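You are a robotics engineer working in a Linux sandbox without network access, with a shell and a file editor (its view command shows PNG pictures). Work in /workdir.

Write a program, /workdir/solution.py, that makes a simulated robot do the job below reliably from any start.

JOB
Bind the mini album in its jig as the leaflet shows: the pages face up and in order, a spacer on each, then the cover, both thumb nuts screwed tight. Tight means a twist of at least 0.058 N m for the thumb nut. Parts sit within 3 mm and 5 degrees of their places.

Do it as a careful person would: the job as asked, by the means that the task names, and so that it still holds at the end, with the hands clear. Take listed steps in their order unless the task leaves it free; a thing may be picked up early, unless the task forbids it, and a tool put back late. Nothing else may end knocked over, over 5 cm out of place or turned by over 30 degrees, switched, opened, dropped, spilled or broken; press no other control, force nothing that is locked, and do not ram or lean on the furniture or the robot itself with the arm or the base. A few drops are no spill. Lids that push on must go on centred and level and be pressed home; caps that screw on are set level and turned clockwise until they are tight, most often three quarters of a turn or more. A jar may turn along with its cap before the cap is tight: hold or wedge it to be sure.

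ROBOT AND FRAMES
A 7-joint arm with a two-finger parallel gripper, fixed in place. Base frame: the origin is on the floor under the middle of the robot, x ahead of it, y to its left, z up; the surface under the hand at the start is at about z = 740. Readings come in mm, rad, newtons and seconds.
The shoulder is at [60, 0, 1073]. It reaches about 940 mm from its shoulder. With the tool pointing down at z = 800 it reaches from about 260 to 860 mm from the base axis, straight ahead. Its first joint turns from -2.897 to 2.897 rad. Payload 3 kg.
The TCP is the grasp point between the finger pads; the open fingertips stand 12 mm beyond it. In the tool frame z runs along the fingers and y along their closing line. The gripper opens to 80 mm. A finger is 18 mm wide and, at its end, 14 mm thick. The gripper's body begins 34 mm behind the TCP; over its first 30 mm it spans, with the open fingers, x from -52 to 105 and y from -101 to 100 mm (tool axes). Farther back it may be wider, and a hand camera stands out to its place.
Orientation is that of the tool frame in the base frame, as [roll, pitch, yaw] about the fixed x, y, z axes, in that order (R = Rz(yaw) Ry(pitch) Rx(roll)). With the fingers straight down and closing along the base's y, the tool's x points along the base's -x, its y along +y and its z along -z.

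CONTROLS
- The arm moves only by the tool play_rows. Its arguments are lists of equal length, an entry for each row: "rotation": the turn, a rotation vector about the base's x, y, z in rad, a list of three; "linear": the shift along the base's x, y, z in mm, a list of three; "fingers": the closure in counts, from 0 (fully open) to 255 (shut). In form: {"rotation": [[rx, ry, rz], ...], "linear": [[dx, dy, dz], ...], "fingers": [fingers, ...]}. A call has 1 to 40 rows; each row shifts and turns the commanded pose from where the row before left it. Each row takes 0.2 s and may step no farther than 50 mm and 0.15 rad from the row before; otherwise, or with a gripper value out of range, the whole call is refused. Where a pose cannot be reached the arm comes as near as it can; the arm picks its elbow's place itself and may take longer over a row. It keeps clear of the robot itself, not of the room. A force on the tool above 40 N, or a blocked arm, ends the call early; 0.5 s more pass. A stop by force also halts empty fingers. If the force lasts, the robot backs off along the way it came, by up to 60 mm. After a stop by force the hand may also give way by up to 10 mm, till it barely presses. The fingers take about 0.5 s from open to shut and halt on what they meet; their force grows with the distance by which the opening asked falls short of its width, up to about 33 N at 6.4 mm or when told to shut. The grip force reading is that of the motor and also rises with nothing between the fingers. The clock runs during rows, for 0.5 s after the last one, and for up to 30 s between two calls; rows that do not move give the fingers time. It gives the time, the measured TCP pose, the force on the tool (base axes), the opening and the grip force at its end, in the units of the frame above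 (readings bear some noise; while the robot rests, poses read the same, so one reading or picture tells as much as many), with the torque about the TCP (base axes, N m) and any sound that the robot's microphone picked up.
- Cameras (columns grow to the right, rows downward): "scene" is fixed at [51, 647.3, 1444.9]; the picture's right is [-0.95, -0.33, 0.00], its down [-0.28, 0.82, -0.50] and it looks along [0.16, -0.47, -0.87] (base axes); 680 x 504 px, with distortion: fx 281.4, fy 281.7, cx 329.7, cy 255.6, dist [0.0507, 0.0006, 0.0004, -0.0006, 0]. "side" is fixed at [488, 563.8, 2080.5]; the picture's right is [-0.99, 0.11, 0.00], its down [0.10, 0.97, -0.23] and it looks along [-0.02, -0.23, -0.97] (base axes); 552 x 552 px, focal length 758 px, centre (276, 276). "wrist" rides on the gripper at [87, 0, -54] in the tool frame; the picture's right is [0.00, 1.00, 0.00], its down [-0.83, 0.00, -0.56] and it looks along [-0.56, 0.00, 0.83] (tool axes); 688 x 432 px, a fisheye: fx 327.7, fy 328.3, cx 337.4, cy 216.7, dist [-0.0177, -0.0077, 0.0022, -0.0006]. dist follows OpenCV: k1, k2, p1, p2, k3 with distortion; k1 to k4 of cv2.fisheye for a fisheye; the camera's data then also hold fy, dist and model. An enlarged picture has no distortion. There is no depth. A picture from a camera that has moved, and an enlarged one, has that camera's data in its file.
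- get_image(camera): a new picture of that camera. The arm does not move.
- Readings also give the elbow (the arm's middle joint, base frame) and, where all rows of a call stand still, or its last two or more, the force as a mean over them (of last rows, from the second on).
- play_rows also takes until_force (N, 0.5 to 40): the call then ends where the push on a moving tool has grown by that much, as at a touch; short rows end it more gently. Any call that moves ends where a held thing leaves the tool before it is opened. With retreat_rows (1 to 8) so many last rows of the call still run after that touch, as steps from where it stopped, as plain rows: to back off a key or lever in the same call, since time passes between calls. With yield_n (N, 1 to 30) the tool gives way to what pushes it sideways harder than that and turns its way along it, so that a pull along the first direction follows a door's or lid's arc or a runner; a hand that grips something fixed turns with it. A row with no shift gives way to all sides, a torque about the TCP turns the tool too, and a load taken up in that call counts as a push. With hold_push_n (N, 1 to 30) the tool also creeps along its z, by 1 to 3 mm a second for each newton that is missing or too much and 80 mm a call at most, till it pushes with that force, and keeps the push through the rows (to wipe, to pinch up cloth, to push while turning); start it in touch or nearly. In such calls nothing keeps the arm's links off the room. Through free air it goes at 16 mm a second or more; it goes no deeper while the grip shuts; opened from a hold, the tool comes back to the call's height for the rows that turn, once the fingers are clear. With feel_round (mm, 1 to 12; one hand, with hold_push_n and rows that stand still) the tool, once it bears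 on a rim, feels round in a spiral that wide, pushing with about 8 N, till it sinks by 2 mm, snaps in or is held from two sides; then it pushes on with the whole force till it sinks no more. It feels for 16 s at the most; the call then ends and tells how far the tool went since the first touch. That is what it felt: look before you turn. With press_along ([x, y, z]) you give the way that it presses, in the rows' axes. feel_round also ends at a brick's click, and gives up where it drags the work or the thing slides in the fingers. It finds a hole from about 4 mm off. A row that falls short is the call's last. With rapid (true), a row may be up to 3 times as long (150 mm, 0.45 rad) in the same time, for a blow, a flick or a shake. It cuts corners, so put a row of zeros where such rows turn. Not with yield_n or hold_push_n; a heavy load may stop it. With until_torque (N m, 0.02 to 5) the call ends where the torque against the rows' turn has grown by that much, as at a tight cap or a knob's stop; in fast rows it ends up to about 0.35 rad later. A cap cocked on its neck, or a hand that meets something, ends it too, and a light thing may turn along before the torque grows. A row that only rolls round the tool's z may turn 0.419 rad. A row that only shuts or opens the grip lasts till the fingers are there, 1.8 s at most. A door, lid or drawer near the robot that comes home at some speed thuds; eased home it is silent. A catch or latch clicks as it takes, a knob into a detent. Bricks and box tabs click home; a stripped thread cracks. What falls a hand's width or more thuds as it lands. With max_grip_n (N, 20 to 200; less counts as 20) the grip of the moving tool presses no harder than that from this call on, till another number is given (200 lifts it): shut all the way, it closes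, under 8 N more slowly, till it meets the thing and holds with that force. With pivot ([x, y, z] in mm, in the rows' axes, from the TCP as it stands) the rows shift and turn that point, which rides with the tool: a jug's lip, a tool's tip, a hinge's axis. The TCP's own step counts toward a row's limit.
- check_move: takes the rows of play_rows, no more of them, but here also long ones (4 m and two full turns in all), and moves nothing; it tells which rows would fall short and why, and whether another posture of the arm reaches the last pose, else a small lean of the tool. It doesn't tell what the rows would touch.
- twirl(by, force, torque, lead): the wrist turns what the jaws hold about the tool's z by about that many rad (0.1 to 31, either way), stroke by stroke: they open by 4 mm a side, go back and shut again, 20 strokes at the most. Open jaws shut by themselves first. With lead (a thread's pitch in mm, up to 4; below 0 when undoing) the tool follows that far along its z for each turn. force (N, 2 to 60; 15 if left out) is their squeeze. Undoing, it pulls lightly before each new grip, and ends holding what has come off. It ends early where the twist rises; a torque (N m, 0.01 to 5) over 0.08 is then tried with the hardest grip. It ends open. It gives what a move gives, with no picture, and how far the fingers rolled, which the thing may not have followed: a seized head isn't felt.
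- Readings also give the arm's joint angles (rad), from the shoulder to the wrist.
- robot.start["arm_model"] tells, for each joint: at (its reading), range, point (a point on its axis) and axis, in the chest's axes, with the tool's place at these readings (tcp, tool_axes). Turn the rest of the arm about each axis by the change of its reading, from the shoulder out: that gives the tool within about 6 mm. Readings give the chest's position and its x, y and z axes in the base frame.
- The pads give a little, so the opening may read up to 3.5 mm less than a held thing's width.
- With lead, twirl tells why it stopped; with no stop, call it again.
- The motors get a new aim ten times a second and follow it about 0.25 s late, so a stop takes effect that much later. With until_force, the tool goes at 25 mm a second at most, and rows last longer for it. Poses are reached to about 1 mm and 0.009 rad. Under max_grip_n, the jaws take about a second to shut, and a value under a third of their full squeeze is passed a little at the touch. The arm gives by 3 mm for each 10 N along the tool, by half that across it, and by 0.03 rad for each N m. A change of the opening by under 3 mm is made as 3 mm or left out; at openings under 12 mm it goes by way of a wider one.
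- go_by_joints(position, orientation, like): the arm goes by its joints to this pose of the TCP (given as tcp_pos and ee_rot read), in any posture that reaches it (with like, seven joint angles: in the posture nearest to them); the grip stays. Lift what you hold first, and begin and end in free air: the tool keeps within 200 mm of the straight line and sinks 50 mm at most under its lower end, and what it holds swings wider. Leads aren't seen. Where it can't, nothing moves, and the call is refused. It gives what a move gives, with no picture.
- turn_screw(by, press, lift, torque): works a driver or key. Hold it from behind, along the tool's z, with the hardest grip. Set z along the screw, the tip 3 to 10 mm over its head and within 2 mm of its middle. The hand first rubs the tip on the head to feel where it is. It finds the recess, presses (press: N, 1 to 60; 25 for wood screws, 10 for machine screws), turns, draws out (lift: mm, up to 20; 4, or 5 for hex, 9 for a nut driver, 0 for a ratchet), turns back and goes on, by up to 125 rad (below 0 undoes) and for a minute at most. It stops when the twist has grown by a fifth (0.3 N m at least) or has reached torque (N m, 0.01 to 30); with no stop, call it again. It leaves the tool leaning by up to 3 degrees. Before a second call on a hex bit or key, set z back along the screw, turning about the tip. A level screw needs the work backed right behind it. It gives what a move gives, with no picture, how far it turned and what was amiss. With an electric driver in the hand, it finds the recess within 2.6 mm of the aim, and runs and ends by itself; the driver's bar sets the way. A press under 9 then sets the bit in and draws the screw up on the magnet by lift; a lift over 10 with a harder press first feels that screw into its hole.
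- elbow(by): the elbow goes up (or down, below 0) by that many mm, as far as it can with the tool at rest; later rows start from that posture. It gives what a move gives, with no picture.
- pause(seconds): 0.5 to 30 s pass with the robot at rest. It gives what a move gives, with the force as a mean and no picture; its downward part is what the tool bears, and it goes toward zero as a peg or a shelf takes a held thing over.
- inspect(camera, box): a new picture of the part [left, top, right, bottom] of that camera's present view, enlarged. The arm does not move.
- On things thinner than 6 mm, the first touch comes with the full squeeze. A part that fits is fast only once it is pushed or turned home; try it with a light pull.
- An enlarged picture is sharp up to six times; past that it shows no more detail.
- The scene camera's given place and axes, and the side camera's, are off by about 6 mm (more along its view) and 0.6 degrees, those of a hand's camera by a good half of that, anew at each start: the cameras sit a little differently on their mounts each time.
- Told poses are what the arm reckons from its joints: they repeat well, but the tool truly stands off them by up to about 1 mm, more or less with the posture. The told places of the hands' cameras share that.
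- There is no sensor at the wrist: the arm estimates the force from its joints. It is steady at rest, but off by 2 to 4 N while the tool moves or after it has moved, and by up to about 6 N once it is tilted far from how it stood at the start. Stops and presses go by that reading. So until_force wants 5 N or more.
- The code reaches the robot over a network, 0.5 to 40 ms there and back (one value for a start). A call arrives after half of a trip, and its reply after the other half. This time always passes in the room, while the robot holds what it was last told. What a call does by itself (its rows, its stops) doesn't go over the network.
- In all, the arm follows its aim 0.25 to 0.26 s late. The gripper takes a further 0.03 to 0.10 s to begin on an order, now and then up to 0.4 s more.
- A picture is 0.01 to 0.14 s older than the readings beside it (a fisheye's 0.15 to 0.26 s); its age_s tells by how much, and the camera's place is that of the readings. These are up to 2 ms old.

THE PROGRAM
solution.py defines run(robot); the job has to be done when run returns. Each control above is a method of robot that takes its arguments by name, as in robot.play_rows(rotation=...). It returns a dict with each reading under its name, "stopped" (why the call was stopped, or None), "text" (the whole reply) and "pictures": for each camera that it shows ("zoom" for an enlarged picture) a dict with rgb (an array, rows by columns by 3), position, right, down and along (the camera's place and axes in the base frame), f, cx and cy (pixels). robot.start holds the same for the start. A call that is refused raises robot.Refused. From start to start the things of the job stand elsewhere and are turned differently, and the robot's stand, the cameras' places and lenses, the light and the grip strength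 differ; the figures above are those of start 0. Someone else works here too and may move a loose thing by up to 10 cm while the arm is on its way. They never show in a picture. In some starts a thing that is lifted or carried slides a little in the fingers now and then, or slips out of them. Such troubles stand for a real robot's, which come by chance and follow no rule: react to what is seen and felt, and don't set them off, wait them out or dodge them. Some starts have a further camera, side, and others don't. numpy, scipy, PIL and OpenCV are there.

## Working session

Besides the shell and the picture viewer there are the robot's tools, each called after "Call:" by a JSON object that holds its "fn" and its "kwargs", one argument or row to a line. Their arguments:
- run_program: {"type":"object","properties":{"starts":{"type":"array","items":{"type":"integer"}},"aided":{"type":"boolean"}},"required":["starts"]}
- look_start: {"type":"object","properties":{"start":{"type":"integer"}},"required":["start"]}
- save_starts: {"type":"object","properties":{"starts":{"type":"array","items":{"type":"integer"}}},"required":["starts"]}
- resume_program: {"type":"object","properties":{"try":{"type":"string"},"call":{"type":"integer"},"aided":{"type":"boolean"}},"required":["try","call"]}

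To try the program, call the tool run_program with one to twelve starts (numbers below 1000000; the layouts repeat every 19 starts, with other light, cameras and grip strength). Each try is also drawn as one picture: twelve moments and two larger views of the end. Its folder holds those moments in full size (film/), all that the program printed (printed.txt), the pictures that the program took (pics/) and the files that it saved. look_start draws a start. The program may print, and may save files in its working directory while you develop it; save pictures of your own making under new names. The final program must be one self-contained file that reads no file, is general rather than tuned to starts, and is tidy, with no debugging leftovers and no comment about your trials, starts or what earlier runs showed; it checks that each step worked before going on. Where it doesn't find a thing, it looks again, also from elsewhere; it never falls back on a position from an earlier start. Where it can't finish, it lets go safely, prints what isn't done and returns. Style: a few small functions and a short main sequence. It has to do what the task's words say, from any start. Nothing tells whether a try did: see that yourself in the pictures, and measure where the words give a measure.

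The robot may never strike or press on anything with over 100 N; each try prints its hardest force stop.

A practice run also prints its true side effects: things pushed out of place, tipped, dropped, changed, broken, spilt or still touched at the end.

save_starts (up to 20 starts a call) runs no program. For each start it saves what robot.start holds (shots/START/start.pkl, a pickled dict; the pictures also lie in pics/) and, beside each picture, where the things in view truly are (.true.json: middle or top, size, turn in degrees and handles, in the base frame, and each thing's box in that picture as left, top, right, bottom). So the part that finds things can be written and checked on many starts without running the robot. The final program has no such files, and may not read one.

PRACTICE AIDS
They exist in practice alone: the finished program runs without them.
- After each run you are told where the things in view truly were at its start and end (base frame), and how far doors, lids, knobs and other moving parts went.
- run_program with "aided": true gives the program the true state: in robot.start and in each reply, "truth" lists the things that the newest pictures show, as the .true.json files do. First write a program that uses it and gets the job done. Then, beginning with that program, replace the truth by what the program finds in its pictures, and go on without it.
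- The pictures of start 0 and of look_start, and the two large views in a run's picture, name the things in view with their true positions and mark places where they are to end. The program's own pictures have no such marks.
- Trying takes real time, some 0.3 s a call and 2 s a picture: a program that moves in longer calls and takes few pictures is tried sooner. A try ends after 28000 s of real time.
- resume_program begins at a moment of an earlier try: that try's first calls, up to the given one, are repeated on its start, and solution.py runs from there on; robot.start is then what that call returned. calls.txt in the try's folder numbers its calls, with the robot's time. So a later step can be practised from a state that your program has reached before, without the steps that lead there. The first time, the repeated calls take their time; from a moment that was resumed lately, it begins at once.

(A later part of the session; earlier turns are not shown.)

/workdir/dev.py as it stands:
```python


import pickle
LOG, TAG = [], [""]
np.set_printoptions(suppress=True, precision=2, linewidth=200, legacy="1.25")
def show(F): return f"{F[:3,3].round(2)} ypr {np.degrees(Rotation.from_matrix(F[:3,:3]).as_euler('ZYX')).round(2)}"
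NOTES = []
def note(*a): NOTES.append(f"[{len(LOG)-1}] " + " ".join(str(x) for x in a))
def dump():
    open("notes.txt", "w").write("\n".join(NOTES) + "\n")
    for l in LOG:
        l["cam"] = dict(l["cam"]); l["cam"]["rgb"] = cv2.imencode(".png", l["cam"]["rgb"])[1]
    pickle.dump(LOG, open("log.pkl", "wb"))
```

View /workdir/v/a.png

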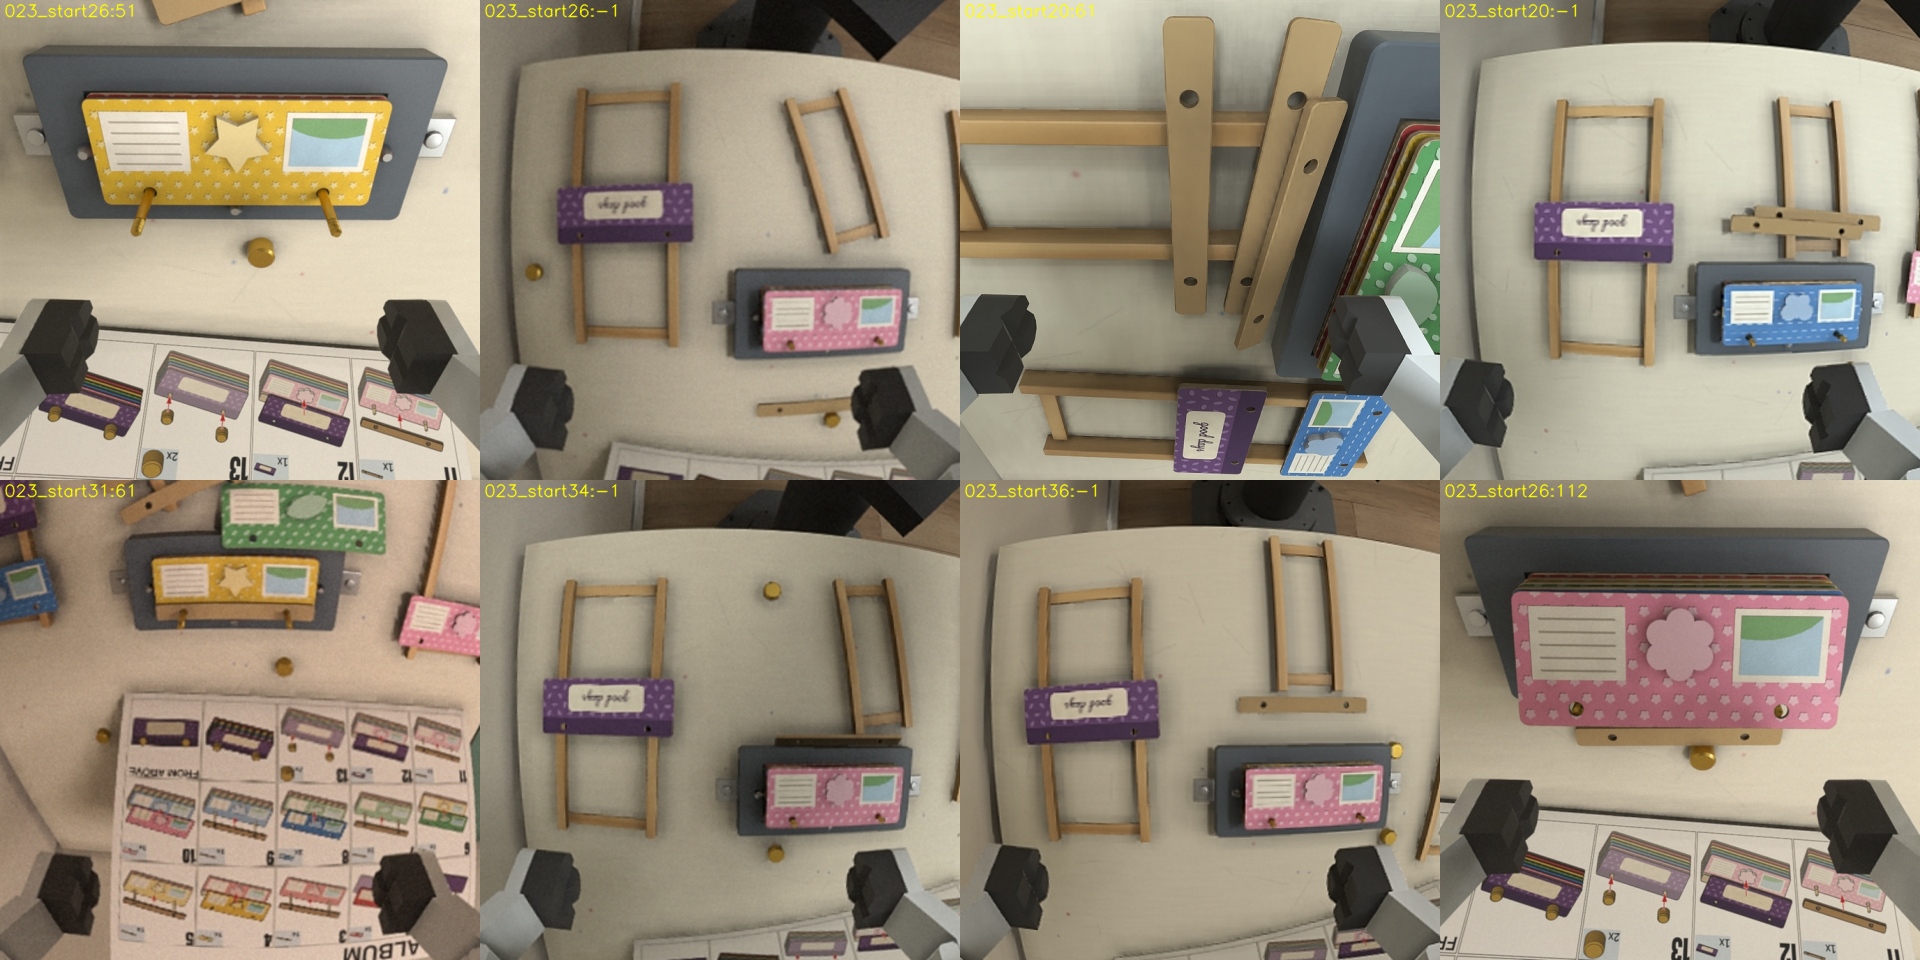

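```bash
cd /workdir && cat build.sh && wc -l vis.py arm.py main.py dev.py && cat main.py
```

```text
#!/bin/sh
cd /workdir
if [ "$1" = final ]; then cat vis.py arm.py main.py | grep -v '#D$' > solution.py; else cat vis.py dev.py arm.py ${1:-main.py} > solution.py; fi
python -m py_compile solution.py
  361 vis.py
  136 arm.py
  390 main.py
   13 dev.py
  900 total


ORDER = [HEART, SPACER, STAR, SPACER, LEAF, SPACER, BUTTERFLY, SPACER, FLOWER, SPACER, COVER]
VIEWPOINTS = [(0, 0.5), (120, 0.15), (-120, 0.15), (0, -0.2), (-120, 0.5), (120, 0.5)]
JIG = block((-95, 95), (-46, 46), (0, 0), 5)
BENCH_SIDE = block((348, 348), (-300, 400), (-20, 260), 10)
TIGHT, TIGHT_ENOUGH = 0.11, 0.075


@dataclass
class Bench:
    """The album back's pose, points on the leaflet, and the height of the stack."""
    album: np.ndarray
    leaflet: np.ndarray
    height: float = 0

    def seat(self, part, bottom=None, x=0):
        """The part's pose on the posts, with its underside on the stack or `bottom` above the album back."""
        y = POST_Y if part in (SPACER, NUT) else 0
        return self.album @ pose((x, y, part.thickness + (self.height if bottom is None else bottom)))

    def stack(self):
        """The top of the stack, with room for a page's raised ornament."""
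        top, ornament = block((-70, 70), (-29, 29), (0, 0), 7), block((-15, 15), (-24, 8), (4, 4), 6)
        return carry(lifted(self.album, self.height), np.vstack([top, ornament]))

    def posts(self):
        post = block((-7, 7), (POST_Y - 7, POST_Y + 7), (self.height, POST_TOP + 4), 7)
        return carry(self.album, np.vstack([post - (POST_X, 0, 0), post + (POST_X, 0, 0)]))

    def obstacles(self):
        return np.vstack([self.leaflet, self.stack(), self.posts(), carry(self.album, JIG), carry(self.album, BENCH_SIDE)])

    def find_posts(self, view, enough):
        """The album back has play in its jig, so its pose is renewed where a view shows enough of the posts."""
        frame, share = fit(POSTS, view, self.album, SHIFTED, NARROW)
        note("  posts", (carry(inverse(self.album) @ frame, (0, 21, 41)) - (0, 21, 41)).round(2), round(share, 2))  #D
        if share > enough:
            self.album = frame

    def blocks(self, part, tool):
        return gaps(lifted(tool, 5), opening_for(part), self.obstacles()).min() < 3

    def resting(self, part, guess, eye):
        """Moves the guess along the line of sight onto the stack or the jig, if that line meets one of them."""
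        sight = eye - guess[:3, 3]
        for size, height in (((70, 29), self.height), ((95, 46), 0)):
            raised = pose(sight / sight[2] * (BACK_TOP + height + part.thickness - guess[2, 3])) @ guess
            if (abs(carry(inverse(self.album), raised[:3, 3])[:2]) < size).all():
                return raised
        return guess


def overview(album, x, lean):
    """A tool pose high above the bench; with a lean of 0.5 the camera looks straight down."""
    return hand_over(album @ QUARTER_TURN, (-40, -x, 290)) @ pose(turn=(0, lean, 0))


def facing_away(frame):
    return frame if frame[:3, 1] @ frame[:3, 3] > 0 else frame @ HALF_TURN


def first_views(arm):
    """The pictures of the start, then new ones with the hand raised and turned."""
    yield from map(View, arm.robot.start["pictures"].values())
    for turn in (0, -1.3, 2.6):
        arm.move(lifted(arm.aim, 30) @ pose(turn=turn * UP))
        yield arm.look()
        yield View(arm.robot.get_image(camera="scene")["pictures"]["scene"])


def find_album(arm):
    """The album back's pose, with y toward the posts."""
    for view in first_views(arm):
        score, guess = search(BACK, view, np.array([250, 0, BACK_TOP]), 700, 4)[0]
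        note("album guess", round(score, 2), show(guess))  #D
        if score > 0.6:
            arm.move(overview(facing_away(guess), *VIEWPOINTS[0]))
            view = arm.look()
            score, guess = search(BACK, view, guess[:3, 3], 100)[0]
            frame, share = fit(BACK, view, guess)
            note("album", round(score, 2), round(share, 2), show(frame))  #D
            if score > 0.7 and share > 0.7:
                arm.white = view.white
                return facing_away(level([*frame[:2, 3], BACK_TOP], yaw_of(frame)))
    raise Unfinished("the jig with the album back was not found")


def survey(arm):
    """Finds the album, calibrates the wrist camera on it and measures what the hand must keep clear of."""
    album, views, pair = find_album(arm), [], []
    for x in (-40, 40):
        arm.move(overview(album, x, -0.2))
        pair.append(arm.look())
    for yaw, roll, pitch, height in ((1.57, 0, 0, 111), (3.1, 0, 0, 75), (1.57, 0, 0.5, 91), (0, 0.4, 0.4, 91),
                                     (0, -0.4, 0.4, 91), (0, 0, 0, 56)):
        arm.move(hand_over(album @ pose(turn=yaw * UP), (0, 0, height)) @ pose(turn=(roll, pitch, 0)))
        views.append(arm.look(ZOOM))
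    arm.mount, album = calibrate(views, album)
    album, share = fit(POSTS, views[-1], album, SHIFTED, NARROW)
    note("mount", show(arm.mount), "album", show(album), round(share, 2))  #D
    if share < 0.4:
        raise Unfinished("the posts of the album back were not found")
    for view in pair:
        view.mount = arm.mount
    return Bench(album, leaflet_points(pair, album))


def opening_for(part):
    return part.width + (4 if part is SPACER else 10)


def holds(part, frame):
    """The ways to take the part, plainest first: its pose, and the tool's pose in its frame."""
    if part is NUT:
        return [(frame @ pose(turn=yaw * UP), hand_over(pose(6.5 * UP)) @ pose(turn=(0, lean, 0)))
                for lean in (0, -0.25, 0.25, -0.4, 0.4) for yaw in np.radians(np.arange(0, 360, 15))]
    return [(frame, hand_over(turn, (x, 0, FINGERTIP - 3.5))) for x in (0, -14, 14, -28, 28)
            for turn in (np.eye(4), HALF_TURN)]


def drawback(bench, part, frame, hold, others, failed):
    """What speaks against a hold: little room, a lean or an offset, the wrist's limit, an earlier failure."""
    tool = frame @ hold
    crowding = np.exp(-gaps(tool, opening_for(part), np.vstack([bench.obstacles(), others])) / 6).sum()
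    awkward = 2.5 * tilt_of(hold) + (hold[0, 3] / 22) ** 2 + 0.2 * (hold[1, 1] < 0) + 0.02 * abs(wrist_twist(tool) + 1)
    tried = sum(np.linalg.norm((tool - other)[:3, 3]) < 10 and abs(tool - other)[:3, :3].max() < 0.3 for other in failed)
    return crowding + awkward + 3 * (tried + bench.blocks(part, tool)) + 5 * (abs(wrist_twist(tool)) > 2.7) + 20 * (not in_reach(tool))


def sightings(view, bench, part, fallen):
    """The poses of loose parts of this kind that the view shows, and how well each is seen."""
    centre = np.array([*carry(bench.album, (0, -20, 0))[:2], (TABLE if part is NUT else REST_TOP) + part.thickness])
    lookalikes = np.vstack([bench.leaflet, bench.posts()]) if part is NUT else bench.leaflet
    lookalikes = view.project(lookalikes[lookalikes[:, 2] > centre[2]])
    for score, guess in search(part, view, centre, 440, count=8 if part in (SPACER, NUT) else 2):
        if score < 0.35 or (np.linalg.norm(view.project(guess[:3, 3]) - lookalikes, axis=1) < 7).any():
            continue
        if part is SPACER and guess[:3, 1] @ bench.album[:3, 1] < 0:
            guess = guess @ HALF_TURN
        guess = bench.resting(part, guess, view.frame[:3, 3])
        frame, share = fit(part, view, guess, STANDING if part is NUT else LYING)
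        if fallen and part is not NUT:
            frame, share = fit_aslant(part, view, guess, (frame, share))
        note("  seen", round(score, 2), round(share, 2), part is not SPACER or has_holes(view, frame), show(inverse(bench.album) @ frame))  #D
        if share > 0.4 and frame[2, 3] > TABLE - 6 and (part is not SPACER or has_holes(view, frame)):
            yield frame, share


def let_go(arm, part):
    arm.open(opening_for(part))
    arm.move(backed(arm.aim, 50), step=12)
    arm.open()


def grasp(arm, bench, part, frame, hold):
    """Looks at the part from close by and takes it; gives its pose in the tool frame, or None."""
    if not arm.travel(frame @ hold @ pose((8, 0, -62)), bench.album):
        return None
    frame, share = fit(part, arm.look(ZOOM), frame, STANDING if part is NUT else LOOSE, WIDE)
    note("close", part.name, round(share, 2), show(frame), "twist", round(wrist_twist(arm.aim), 2), arm.reading["joint angles"][6])  #D
    if share < (0.3 if part is NUT else 0.55):
        return None
    grip = frame @ hold
    arm.open(opening_for(part))
    arm.move(backed(grip, 30), grip, step=3, until_force=8)
    note("at grip", (arm.tool - grip)[:3, 3].round(1), arm.reading["force"])  #D
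    if np.linalg.norm((arm.tool - grip)[:3, 3]) < 2.7 and abs(arm.shut(200 if part in (SPACER, NUT) else 20) - part.width) < 3.5:
        return inverse(arm.tool) @ frame
    note("GRASP FAILED", arm.reading["width"])  #D
    let_go(arm, part)
    return None


def nudge(arm, bench, part, frame, side, overhang, by):
    """Presses the shut fingertips on one long edge of the part and draws them outward."""
    edge = level(carry(frame, (0, side * part.width / 2, 0)), yaw_of(frame))
    touch = hand_over(edge, (0, side * overhang, FINGERTIP))
    if arm.travel(lifted(touch, 50), bench.album):
        arm.open(0)
        arm.move(lifted(touch, 18), lifted(touch, -12), step=2.5, until_force=6)
        note("touch", (arm.tool - touch)[:3, 3].round(1), arm.reading["force"])  #D
        arm.move(lifted(arm.aim, -2.5), step=1.5, rest=1)
        arm.move(pose(side * by * edge[:3, 1]) @ arm.aim, step=3, rest=1, until_force=20)
        note("slid", side, by, arm.reading["force"])  #D
        arm.move(lifted(arm.aim, 60), step=12)
        arm.open()


def way_out(part, frame, points):
    """The side, 1 or -1 along its y, to which a part is best drawn: downhill, or away from the nearest point."""
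    x, y, z = carry(inverse(frame), points).T
    beside = y[(abs(x) < 12) & (z > -part.thickness)]
    return -np.sign(frame[2, 1] if abs(frame[2, 1]) > 0.1 else min(beside, key=abs, default=1))


def fetch(arm, bench, part, lost):
    """Takes a loose part of this kind, by choice one near where it was `lost`; gives its pose in the tool frame."""
    failed = []
    for count, viewpoint in enumerate(2 * VIEWPOINTS):
        arm.travel(overview(bench.album, *viewpoint), bench.album)
        view, options = arm.look(), []
        for place, share in sightings(view, bench, part, fallen=lost is not None or count > 1):
            others = clutter(view, part, place)
            merit = 4 * share + (0 if lost is None else max(0, 10 - np.linalg.norm((place - lost)[:2, 3]) / 15))
            options += [(drawback(bench, part, *way, others, failed) - merit, *way) for way in holds(part, place)]
        cost, frame, hold = min(options, key=lambda option: option[0], default=(np.inf, None, None))
        if cost > 12:
            continue
        note("hold", round(cost, 2), show(inverse(bench.album) @ frame), "lean", round(tilt_of(hold), 2), hold[0, 3], hold[1, 1], gaps(frame @ hold, opening_for(part), bench.obstacles()).round(1))  #D
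        tries = sum(np.linalg.norm((frame - tool)[:2, 3]) < 40 for tool in failed)
        by_jig = part is SPACER and frame[2, 3] < BACK_TOP + 2 and bench.blocks(part, frame @ hold)
        if by_jig or part is not NUT and tries % 3 == 2:
            side = way_out(part, frame, bench.obstacles() if by_jig else clutter(view, part, frame))
            nudge(arm, bench, part, frame, side, -4, 25)
        elif (held := grasp(arm, bench, part, frame, hold)) is not None:
            return held
        failed.append(frame @ hold)
    raise Unfinished(f"no {part.name} could be found and taken")


def in_hand(arm, part, held, view, on_posts=False):
    """The part's pose in the tool frame. A sideways slide needs clear evidence, and the posts allow none."""
    if arm.reading["width"] < part.width - 4:
        raise Slipped
    slack = STANDING if part is NUT else LOOSE
    (near, near_share), (far, far_share) = (fit(part, view, arm.tool @ held, slack, reaches) for reaches in (NARROW, WIDE))
    evidence = 0.1 if np.linalg.norm((far - near)[:2, 3]) < 1.5 else 1 if on_posts else 0.2
    arm.seen = (far, far_share) if far_share > near_share + evidence else (near, near_share)  #D
    if far_share > near_share + 0.1: note("FAR" if far_share > near_share + evidence else "FAR-refused", round(near_share, 2), round(far_share, 2), show(inverse(near) @ far))  #D
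    return inverse(arm.tool) @ (far if far_share > near_share + evidence else near)


def put_down(arm, bench, part, place, held):
    arm.travel(lifted(place, 10) @ inverse(held), bench.album)
    arm.move(lifted(place, -1) @ inverse(held), step=1.5, until_force=6)
    let_go(arm, part)


def spiral(count):
    """Sideways offsets that spread out evenly from nothing."""
    return pose(0.45 * np.sqrt(count) * np.array([np.cos(2.4 * count), np.sin(2.4 * count), 0]))


def thread_on(arm, bench, part, held):
    """Lowers the part over the posts in stages, going back one where it catches; puts it back if that fails."""
    origin = arm.tool @ held
    levels = [POST_TOP + 3, POST_TOP - 3.5, THREAD_FOOT + 2, max(THREAD_FOOT - 3.5, bench.height - 1)]
    gap = hole_places(part, origin) - hole_places(part, bench.seat(part, POST_TOP))
    stage, misses = 2 if abs(gap[:, :2]).max() < 3 and gap[:, 2].max() < -2 else 0, [0] * len(levels)
    if stage == 0:
        arm.travel(lifted(bench.seat(part, levels[0]), 3) @ inverse(held), bench.album)
    while stage < len(levels) and sum(misses) < 14:
        target = bench.seat(part, levels[stage]) @ spiral(misses[1] if stage < 2 else 0)
        arm.move(target @ inverse(held), step=3)
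        view = arm.look(ZOOM)
        held = in_hand(arm, part, held, view, on_posts=stage > 1)
        error = hole_places(part, arm.tool @ held) - hole_places(part, target)
        if stage == 2 and part is not STAR:
            bench.find_posts(view, 0.5)
        note("  level", levels[stage], "err", (error @ bench.album[:3, :3]).round(2).tolist(), "q", round(arm.seen[1], 2), "off", (hole_places(part, inverse(bench.album) @ arm.tool @ held)[:, :2] - [(-45, 21), (45, 21)]).round(2).tolist(), "F", arm.reading["force"][2], "held", held[:3, 3].round(1), arm.reading["width"])  #D
        if error[:, 2].max() < 1.9 if stage else abs(error).max() < 1.3:
            stage += 1
        else:
            misses[stage] += 1
            stage = max(stage - 1, 0)
    if stage == 0:
        put_down(arm, bench, part, origin, held)
    elif stage == len(levels):
        floor = max(PIN_TOP + 2, bench.height + 4 * (part is SPACER))
        bottom = max(bench.height, floor + 1 + FINGERTIP - held[2, 3] - part.thickness)
        arm.move(bench.seat(part, min(bottom, levels[-1])) @ inverse(held), step=3, until_force=8)


def look_on_posts(arm, bench, part, x=0):
    """The part's pose on the posts, or None if it is not there, and whether it is down on the stack."""
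    arm.travel(hand_over(bench.album @ QUARTER_TURN, (0, -x, 111)), bench.album)
    arm.open()
    view = arm.look(ZOOM)
    if part is not NUT:
        bench.find_posts(view, 0.75)
    seat = bench.seat(part, x=x)
    model, slack = TOPS.get(part.name, (part, STACKED))
    fits = [fit(model, view, lifted(seat, rise), slack) for rise in np.arange(0, POST_TOP - bench.height, 5)]
    frame, share = max(fits, key=lambda result: result[1])
    note("PLACED", part.name, show(inverse(seat) @ frame), [round(q, 2) for f, q in fits], arm.reading["clock"])  #D
    if part is not NUT: note("  spine", round(spine_likeness(view, part, frame), 2))  #D
    if share < 0.45 or part is not NUT and spine_likeness(view, part, frame) < 0.5:
        return None, False
    return frame, abs(frame[2, 3] - seat[2, 3]) < 2.5 and tilt_of(frame) < 0.08


def add_layer(arm, bench, part):
    """Threads the part on. Where it stays hanging on the posts, it is tipped level or taken again there."""
    hanging = lost = None
    TAG[0] = f"{part.name} {bench.height}"  #D
    for _ in range(6):
        with suppress(Slipped):
            if hanging is None:
                thread_on(arm, bench, part, fetch(arm, bench, part, lost))
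            elif hanging[2, 1] > 0.2:
                nudge(arm, bench, part, hanging, 1, 10, 0)
            elif (held := grasp(arm, bench, part, *holds(part, hanging)[0])) is not None:
                thread_on(arm, bench, part, held)
        lost = arm.tool
        arm.open(part.width + 6)
        hanging, seated = look_on_posts(arm, bench, part)
        if seated:
            bench.height += part.thickness
            return
    raise Unfinished(f"the {part.name} is not down on the posts")


def bring_nut(arm, bench, tip, lost):
    """Brings a nut over the post's tip; one that is askew in the fingers is set on the cover and taken again."""
    upright, known = inverse(holds(NUT, tip)[0][1]), None
    for _ in range(4):
        held = None if known is None else grasp(arm, bench, NUT, *holds(NUT, known)[0])
        held = fetch(arm, bench, NUT, lost) if held is None else held
        arm.travel(lifted(tip, 6) @ inverse(held), bench.album)
        seen = in_hand(arm, NUT, held, arm.look(ZOOM))
        note("nut in hand", show(inverse(upright) @ held), show(inverse(upright) @ seen), round(arm.seen[1], 2))  #D
        if tilt_of(held) < 0.1 and np.linalg.norm((seen - held)[:3, 3]) < 2:
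            break
        known = bench.album @ pose((0, -8, bench.height + NUT.thickness))
        put_down(arm, bench, NUT, known, seen)
    else:
        raise Unfinished("a thumb nut could not be taken straight")
    return held


def set_on_tip(arm, bench, tip, held):
    """Lowers the nut at one spot after another until it sinks over the post's tip."""
    for count in range(20):
        grip = lifted(tip @ spiral(count), -3.5) @ inverse(held)
        arm.move(lifted(grip, 6), step=3, rest=1)
        arm.move(grip, step=1.5)
        note("on tip", ((arm.tool - grip)[:3, 3] @ tip[:3, :3]).round(1), arm.reading["force"], spiral(count)[:2, 3].round(1))  #D
        if (arm.tool - grip)[2, 3] < 1.5:
            return
    put_down(arm, bench, NUT, bench.album @ pose((0, -8, bench.height + NUT.thickness)), held)
    raise Unfinished("a thumb nut does not go on its post")


def screw_down(arm):
    """Turns the nut until two tries in a row end at the torque."""
    arm.shut(200)
    stops = 0
    for torque in 5 * [TIGHT] + 2 * [TIGHT_ENOUGH]:
        stops = stops + 1 if arm.twirl(2 if stops else 20, torque) else 0
        if stops == 2:
            return True
    return False


def add_nut(arm, bench, x):
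    TAG[0] = f"nut {x}"  #D
    tight, standing, lost = False, None, None
    for _ in range(5):
        with suppress(Slipped):
            if standing is None:
                tip = bench.seat(NUT, POST_TOP, x)
                set_on_tip(arm, bench, tip, bring_nut(arm, bench, tip, lost))
            else:
                grip = standing @ holds(NUT, standing)[0][1]
                arm.travel(lifted(grip, 20), bench.album)
                arm.open(opening_for(NUT))
                arm.move(grip, step=3)
            tight = screw_down(arm)
        lost = arm.tool
        arm.open(opening_for(NUT))
        standing, seated = look_on_posts(arm, bench, NUT, x)
        if tight and seated:
            return
    raise Unfinished("a thumb nut is not screwed down tight")


def run(robot):
    arm = Arm(robot)
    try:
        bench = survey(arm)
        for part in ORDER:
            add_layer(arm, bench, part)
        for x in (-POST_X, POST_X):
            add_nut(arm, bench, x)
        note("DONE", arm.reading["clock"])  #D
    except (Unfinished, robot.Refused) as trouble:
        print("Not done:", trouble)
    finally:  #D
        dump()  #D
```

```bash
cd /workdir && cat vis.py
```

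```text
from collections import namedtuple
from contextlib import suppress
from dataclasses import dataclass
from functools import partial
from itertools import chain

import cv2
import numpy as np
from scipy.ndimage import gaussian_filter1d
from scipy.optimize import least_squares
from scipy.spatial.transform import Rotation

UP = np.array([0.0, 0.0, 1.0])
TABLE, REST_TOP, BACK_TOP = 740, 752, 759
POST_X, POST_Y, POST_TOP, THREAD_FOOT, PIN_TOP, PITCH = 45, 21, 41, 32, 7, 0.8


def pose(position=(0, 0, 0), turn=(0, 0, 0)):
    """A 4 x 4 pose from a position and a rotation vector."""
    matrix = np.eye(4)
    matrix[:3, :3] = Rotation.from_rotvec(turn).as_matrix()
    matrix[:3, 3] = position
    return matrix


def level(position, yaw):
    return pose(position, yaw * UP)


def nudged(frame, change):
    return frame @ pose(change[:3], change[3:])


def lifted(frame, by):
    return pose(by * UP) @ frame


def carry(frame, points):
    return np.asarray(points, float) @ frame[:3, :3].T + frame[:3, 3]


def yaw_of(frame):
    return np.arctan2(frame[1, 0], frame[0, 0])


def tilt_of(frame):
    return np.arccos(min(1.0, abs(frame[2, 2])))


inverse = np.linalg.inv


def grid(xs, ys, z=0.0):
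    return np.dstack(np.broadcast_arrays(*np.meshgrid(xs, ys), z))


def block(xs, ys, zs, step):
    """Points that fill a box, given by its spans along x, y and z."""
    ticks = [np.linspace(low, high, int(np.ceil((high - low) / step)) + 1) for low, high in (xs, ys, zs)]
    return np.stack(np.meshgrid(*ticks), -1).reshape(-1, 3)


def box_edge(left, right, low, high, step=2.0, corner=4.0):
    """Points along a rectangle's straight sides: rows of x, y and the outward normal."""
    xs, ys = np.arange(left + corner, right - corner, step), np.arange(low + corner, high - corner, step / 2)
    xs, ys = xs + (left + right - xs[0] - xs[-1]) / 2, ys + (low + high - ys[0] - ys[-1]) / 2
    return [np.array([(x, low, 0, -1) for x in xs]), np.array([(x, high, 0, 1) for x in xs]),
            np.array([(left, y, -1, 0) for y in ys]), np.array([(right, y, 1, 0) for y in ys])]


def ring_edge(x, y, radius, count=24):
    angles = np.arange(count) * 2 * np.pi / count
    normals = np.c_[np.cos(angles), np.sin(angles)]
    return [np.c_[(x, y) + radius * normals, normals]]


def inward(edges):
    return [edge * (1, 1, -1, -1) for edge in edges]


def flat_outline(edges, wall, eye):
    """Rows of x, y, z and the outward normal. Where a wall faces the eye, its colour ends at its foot."""
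    return [np.insert(edge, 2, -wall * (((eye[:2] - edge[:, :2]) * edge[:, 2:]).sum(1) > 0), 1) for edge in edges]


def posts_outline(eye):
    """The flanks and tapered ends of the posts' threads, in the album back's frame."""
    steps, outline = np.linspace(-3, 3, 49), []
    for x in (-POST_X, POST_X):
        angles = np.arctan2(POST_Y - eye[1], x - eye[0]) + np.clip(steps, -1, 1) * np.pi / 2
        normals = np.c_[np.cos(angles), np.sin(angles)]
        points = np.c_[(x, POST_Y) + 2.5 * normals, POST_TOP - 1.2 - 3 * np.maximum(abs(steps) - 1, 0)]
        hidden = (((eye - points) * np.insert(normals, 2, 1 / 1.7, 1)).sum(1) < 0) & (abs(steps) < 1)
        outline.append(np.c_[points + hidden[:, None] * np.insert(-normals, 2, 1.7, 1), normals])
    return outline


def nut_outline(wall, eye):
    """The foot of the nut's wall on the near side and its chamfered top on the far side."""
    (ring,) = flat_outline(ring_edge(0, 0, 9, 48), wall, eye)
    slope = np.insert(ring[:, 3:], 2, 1, 1)
    hidden = ((eye - ring[:, :3]) * slope).sum(1) < 0
    ring[hidden, :3] += slope[hidden] * (-1.5, -1.5, 1.5)
    return [ring]


Part = namedtuple("Part", "name colour length width thickness outline cards")


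def board(name, colour, thickness, cards=(), width=58, wall=0):
    """A flat part. Its frame lies in the middle of its top face, with y toward the holes."""
    edges = box_edge(-70, 70, -width / 2, width / 2)
    for card in cards:
        edges += inward(box_edge(*card))
    if cards:
        edges += inward(ring_edge(-POST_X, POST_Y, 3.4) + ring_edge(POST_X, POST_Y, 3.4))
    return Part(name, colour, 140, width, thickness, partial(flat_outline, edges, wall), cards)


CARDS = [(-63, -23, -23.2, 8), (23, 63.2, -23.2, 8)]
BRASS = (0.19, -0.70)
HEART = board("heart page", (0.71, 0.07), 2, CARDS)
STAR = board("star page", (0.14, -0.76), 2, CARDS)
LEAF = board("leaf page", (-0.36, -0.25), 2, CARDS)
BUTTERFLY = board("butterfly page", (-0.40, 0.39), 2, CARDS)
FLOWER = board("flower page", (0.30, 0.19), 2, CARDS)
COVER = board("album cover", (0.27, 0.45), 3, [(-40, 40.5, -22.4, 5)])
BACK = board("album back", (0.28, 0.46), 3)
SPACER = board("spacer strip", (0.12, -0.21), 4, width=16, wall=4)
NUT = Part("thumb nut", BRASS, 18, 18, 10.5, partial(nut_outline, 10.5), ())
POSTS = Part("posts", BRASS, 0, 0, 0, posts_outline, ())


class View:
    """A picture with its camera model. `mount` corrects the camera's told place."""

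    def __init__(self, camera, mount=np.eye(4), white=None):
        self.camera, self.mount = camera, mount
        self.told = pose(camera["position"])
        self.told[:3, :3] = np.column_stack([camera["right"], camera["down"], camera["along"]])
        self.rgb = cv2.GaussianBlur(camera["rgb"].astype(np.float32), (0, 0), 0.7) + 8
        pixels = self.rgb[::4, ::4].reshape(-1, 3)
        pale = pixels[(pixels.min(1) > 0.65 * pixels.max(1)) & (pixels.max(1) < 258)]
        self.white = np.median(pale[pale.sum(1) >= np.percentile(pale.sum(1), 60)], 0) if white is None else white

    @property
    def frame(self):
        return self.told @ self.mount

    def project(self, points):
        camera = self.camera
        x, y, z = np.moveaxis(carry(inverse(self.frame), points), -1, 0)
        k = camera.get("dist", np.zeros(5))
        if camera.get("model") == "fisheye":
            radius = np.hypot(x, y) + 1e-9
            angle = np.minimum(np.arctan2(radius, z), 1.5)
            scale = angle * np.polyval([*k[3::-1], 1], angle ** 2) / radius
            u, v = x * scale, y * scale
        else:
            u, v = np.clip(np.array([x, y]) / np.maximum(z, 1), -2, 2)
            r2 = u * u + v * v
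            scale = np.polyval([k[4], k[1], k[0], 1], r2) + 2 * k[2] * v + 2 * k[3] * u
            u, v = u * scale + k[3] * r2, v * scale + k[2] * r2
        return np.stack([camera["cx"] + camera["f"] * u, camera["cy"] + camera.get("fy", camera["f"]) * v], -1) - 0.5

    def sample(self, pixels):
        """White-balanced colours at a 2-D array of pixel positions; white outside the picture."""
        colours = cv2.remap(self.rgb, pixels.astype(np.float32), None, cv2.INTER_LINEAR, borderValue=self.white.tolist())
        return (colours / self.white).astype(np.float32)

    def plan(self, centre, reach, step):
        """The level plane through `centre` as seen from above: its points and their colours."""
        ticks = np.arange(-reach, reach + step, step)
        points = centre + grid(ticks, ticks)
        return points, self.sample(self.project(points))


def chroma(colours):
    """log R/G + i log B/G, which is near zero on the bare table."""
    logs = np.log(colours)
    return logs[..., 0] - logs[..., 1] + 1j * (logs[..., 2] - logs[..., 1])


def likeness(colours, colour):
    """How much each colour has this hue and saturation, from 0 to 1."""
    ratio = chroma(colours) / complex(*colour)
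    strength = np.clip((abs(ratio) - 0.35) / 0.35, 0, 1) * np.clip((2.0 - abs(ratio)) / 0.5, 0, 1)
    return (strength * np.exp(-(np.angle(ratio) / 0.3) ** 4)).astype(np.float32)


def match_edges(part, view, frame, reach):
    """Looks across each edge of the part, `reach` mm to both sides, for where its colour ends."""
    edges = part.outline(carry(inverse(frame), view.frame[:3, 3]))
    points, normals = np.vstack(edges)[:, :3], np.insert(np.vstack(edges)[:, 3:], 2, 0, 1)
    pixels = view.project(carry(frame, points))
    along = view.project(carry(frame, points + 0.1 * np.cross(UP, normals))) - pixels
    outward = view.project(carry(frame, points + 0.1 * normals)) - pixels
    across = along[:, ::-1] * (1, -1) / (np.linalg.norm(along, axis=1, keepdims=True) + 1e-9)
    per_mm = 10 * (across * outward).sum(1)
    across *= np.sign(per_mm)[:, None]
    span = np.maximum(reach * abs(per_mm), 2.0)
    offsets = np.arange(-np.ceil(span.max()) - 3, np.ceil(span.max()) + 3.1, 0.5)
    colours = view.sample(pixels[:, None] + offsets[:, None] * across[:, None])
    for strip in np.split(colours, np.cumsum([len(edge) for edge in edges[:-1]])):
        strip[:] = gaussian_filter1d(strip, 0.7, axis=0)
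    like = likeness(colours, part.colour)
    ending = np.clip(np.roll(like, 4, 1) - np.roll(like, -4, 1), 0, 1) * (abs(offsets) <= span[:, None])
    glint = 0.9 * (part.colour == BRASS) * colours.mean(2, keepdims=True)
    score = ending * np.linalg.norm(np.gradient(colours - glint, axis=1), axis=2)
    best = np.clip(score.argmax(1), 1, len(offsets) - 2)
    rows = np.arange(len(best))
    before, peak, after = (score[rows, best + k] for k in (-1, 0, 1))
    shift = offsets[best] + 0.25 * (after - before) / np.maximum(2 * peak - before - after, 1e-9)
    pixels += shift[:, None] * across
    inside = ((pixels > 4) & (pixels < np.array(view.rgb.shape[1::-1]) - 5)).all(1)
    found = inside & (ending[rows, best] > 0.35) & (before > 0) & (after > 0)
    weights = np.concatenate([np.full(len(edge), 1 / len(edge) / len(edges)) for edge in edges])
    return points[found], pixels[found], across[found], weights[found]


def misfit(view, frame, matches, limit=1e3):
    """How many pixels each matched edge lies off the model; errors beyond `limit` count little more."""
    points, pixels, across, _ = matches
    return limit * np.arctan(((view.project(carry(frame, points)) - pixels) * across).sum(1) / limit)


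LYING = np.array([3, 3, 3, 0.002, 0.002, 0.1])
LOOSE = np.array([3, 3, 3, 0.05, 0.05, 0.1])
FALLEN = np.array([10, 10, 15, 0.3, 0.3, 0.2])
SHIFTED = np.array([1, 1, 1, 1e-5, 1e-5, 0.02])
STANDING = np.array([3, 3, 0.3, 1e-5, 1e-5, 0.02])
# On the stack a spacer's wall is in shade and a nut's wall mirrors the cover, so their top faces are matched.
STACKED = np.array([1, 1, 3, 0.05, 0.01, 0.005])
TOPS = {SPACER.name: (SPACER._replace(outline=lambda eye: SPACER.outline(eye)[1:]), STACKED * (1, 1, 1, 0.01, 1, 1)),
        NUT.name: (NUT._replace(outline=partial(nut_outline, 0)), STACKED * (1, 0.02, 1, 0.01, 0.1, 1))}
NARROW, WIDE = (2, 1.2, 0.8, 0.5), (8, 4, 2.5, 1.5, 0.8, 0.5)


def fit(part, view, guess, slack=LYING, reaches=(4, 2.5, 1.5, 0.8, 0.5)):
    """The part's pose that best explains the view, and the share of its edges that are seen there."""
    change = np.zeros(6)
    for reach in reaches:
        matches = match_edges(part, view, nudged(guess, change), reach)
        change = least_squares(lambda c: np.r_[misfit(view, nudged(guess, c), matches, 1.5 * reach), c / slack],
                               change, x_scale=[1, 1, 1, 0.01, 0.01, 0.01], max_nfev=15).x
    frame = nudged(guess, change)
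    return frame, matches[3] @ (abs(misfit(view, frame, matches)) < 1.2)


def fit_aslant(part, view, guess, level_fit):
    """A part that has fallen may lean on something; that is believed where it explains the view clearly better."""
    tilts = [(0, 0, 0), (0, 0.2, 0), (0, -0.2, 0)] + [(0.4, 0, 0), (-0.4, 0, 0)] * (part is not SPACER)
    slack = FALLEN * (1, 1, 1, 0.1 if part is SPACER else 1, 1, 1)
    best = max((fit(part, view, guess @ pose(turn=tilt), slack, WIDE) for tilt in tilts), key=lambda result: result[1])
    return best if best[1] > level_fit[1] + 0.08 else level_fit


def match_album(view, guess):
    """The edges of the album back and of its posts."""
    back = fit(BACK, view, guess, reaches=(10, 6, 4, 2, 1))[0]
    posts = fit(POSTS, view, back, reaches=(3, 2, 1))[0]
    return [np.concatenate(pair) for pair in zip(match_edges(BACK, view, back, 0.5), match_edges(POSTS, view, posts, 0.5))]


def calibrate(views, album):
    """The wrist camera's mounting error and the album back's pose, from several views of the back."""
    matches = [match_album(view, album) for view in views]

    def errors(x):
        for view in views:
            view.mount = pose(x[:3], x[3:6])
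        misfits = [misfit(view, nudged(album, x[6:]), edges, 3) for view, edges in zip(views, matches)]
        return np.concatenate([*misfits, x[8:11] / (0.05, 0.0004, 0.0004)])

    best = least_squares(errors, np.zeros(12), x_scale=[1, 1, 1, 0.01, 0.01, 0.01] * 2).x
    return pose(best[:3], best[3:6]), nudged(album, best[6:])


def beyond(part, x, y):
    """How far these points of the part's frame lie outside its outline."""
    return np.hypot(x, y) - 9 if part is NUT else np.maximum(abs(x) - part.length / 2, abs(y) - part.width / 2)


def stencil(part, yaw, step):
    """A filter that gives 1 where the part's colour fills the part's shape and nothing around it."""
    ticks = np.arange(-1, 1.001, 1 / np.ceil((np.hypot(part.length, part.width) / 2 + 8) / step))
    ticks = ticks * (len(ticks) // 2) * step
    spot = (ticks[None] + 1j * ticks[:, None]) * np.exp(-1j * yaw)
    x, y = spot.real, spot.imag
    outside = beyond(part, x, y)
    for left, right, low, high in part.cards:
        outside[(x > left) & (x < right) & (y > low) & (y < high)] = 3
    own, other = outside < 0, (outside > 1) & (outside < 7)
    return (own / own.sum() - other / other.sum()).astype(np.float32)


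def search(part, view, centre, reach, step=2.0, count=1):
    """The best places for the part, lying level at the height of `centre`: (score, pose), best first."""
    points, colours = view.plan(centre, reach, step)
    like = likeness(colours, part.colour)
    yaws = [0.0] if part is NUT else np.radians(np.arange(0, 360 if part.cards else 180, 4))
    scores = np.array([cv2.filter2D(like, -1, stencil(part, yaw, step), borderType=cv2.BORDER_CONSTANT) for yaw in yaws])
    best, found = scores.max(0), []
    for _ in range(count):
        row, column = np.unravel_index(best.argmax(), best.shape)
        place = level(points[row, column], yaws[scores[:, row, column].argmax()])
        found.append((best[row, column], place))
        x, y, _ = np.moveaxis(carry(inverse(place), points), -1, 0)
        best[(abs(x) < part.length * 0.7) & (abs(y) < part.width * 0.7)] = -1
    return found


def hole_places(part, frame):
    return carry(frame, [(x, 0 if part is SPACER else POST_Y, 0) for x in (-POST_X, POST_X)])


def spine_likeness(view, part, frame):
    """How much of the line between the holes has the part's colour."""
    line = np.linspace(*hole_places(part, frame), 60)[None, 8:-8]
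    return likeness(view.sample(view.project(line)), part.colour).mean()


def has_holes(view, frame):
    """Tells a spacer from a rail of the same wood."""
    spots = view.sample(view.project(carry(frame, grid((-9, 0, 9), [0], -1) + [[(-POST_X, 0, 0)], [(POST_X, 0, 0)]])))
    return np.linalg.norm(np.log(spots[:, ::2] / spots[:, 1:2]), axis=2).min() > 0.3


def clutter(view, part, frame):
    """Points on the table round the part; where it is not bare, at the height of a page on its rest."""
    points, colours = view.plan(lifted(frame, -part.thickness / 2)[:3, 3], 130, 3)
    x, y, _ = np.moveaxis(carry(inverse(frame), points), -1, 0)
    points[..., 2] = np.where((abs(chroma(colours)) > 0.15) & (beyond(part, x, y) > 7), BACK_TOP, TABLE)
    return points.reshape(-1, 3)


def leaflet_points(views, album):
    """Points on and behind the leaning leaflet, from its parallax between two views side by side."""
    ground = grid(np.arange(-800, 800, 2), np.arange(60, 760, 2))
    greys = [np.uint8(np.clip(160 * view.sample(view.project(carry(album, ground))).mean(2), 0, 255)) for view in views]
    matcher = cv2.StereoBM_create(64, 11)
    matcher.setTextureThreshold(900)
    matcher.setUniquenessRatio(25)
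    matcher.setSpeckleWindowSize(150)
    matcher.setSpeckleRange(8)
    shift = matcher.compute(*greys) / 8
    eye, other = (carry(inverse(album), view.frame[:3, 3]) for view in views)
    cloud = (ground + (eye - ground) * (shift / (shift + np.linalg.norm(eye - other)))[..., None])[shift > 5][::10]
    if len(cloud) < 300:
        return np.zeros((0, 3))

    def sheet(x):
        return pose((0, x[0], 0), x[1] * UP) @ pose(turn=(x[2], 0, 0))

    best = least_squares(lambda x: carry(inverse(sheet(x)), cloud)[:, 2], (np.median(cloud[:, 1]), 0, np.pi / 2),
                         loss="cauchy", f_scale=5, x_scale=(100, 1, 1)).x
    along, _, off = carry(inverse(sheet(best)), cloud).T
    left, right = np.percentile(along[abs(off) < 6], (1, 99))
    note("leaflet", best.round(2), round(left), round(right))  #D
    layers = [grid(np.linspace(left - 5, right + 5, 50), np.arange(-20, 300, 8), depth) for depth in range(3, -120, -28)]
    return carry(album @ sheet(best), layers).reshape(-1, 3)
```

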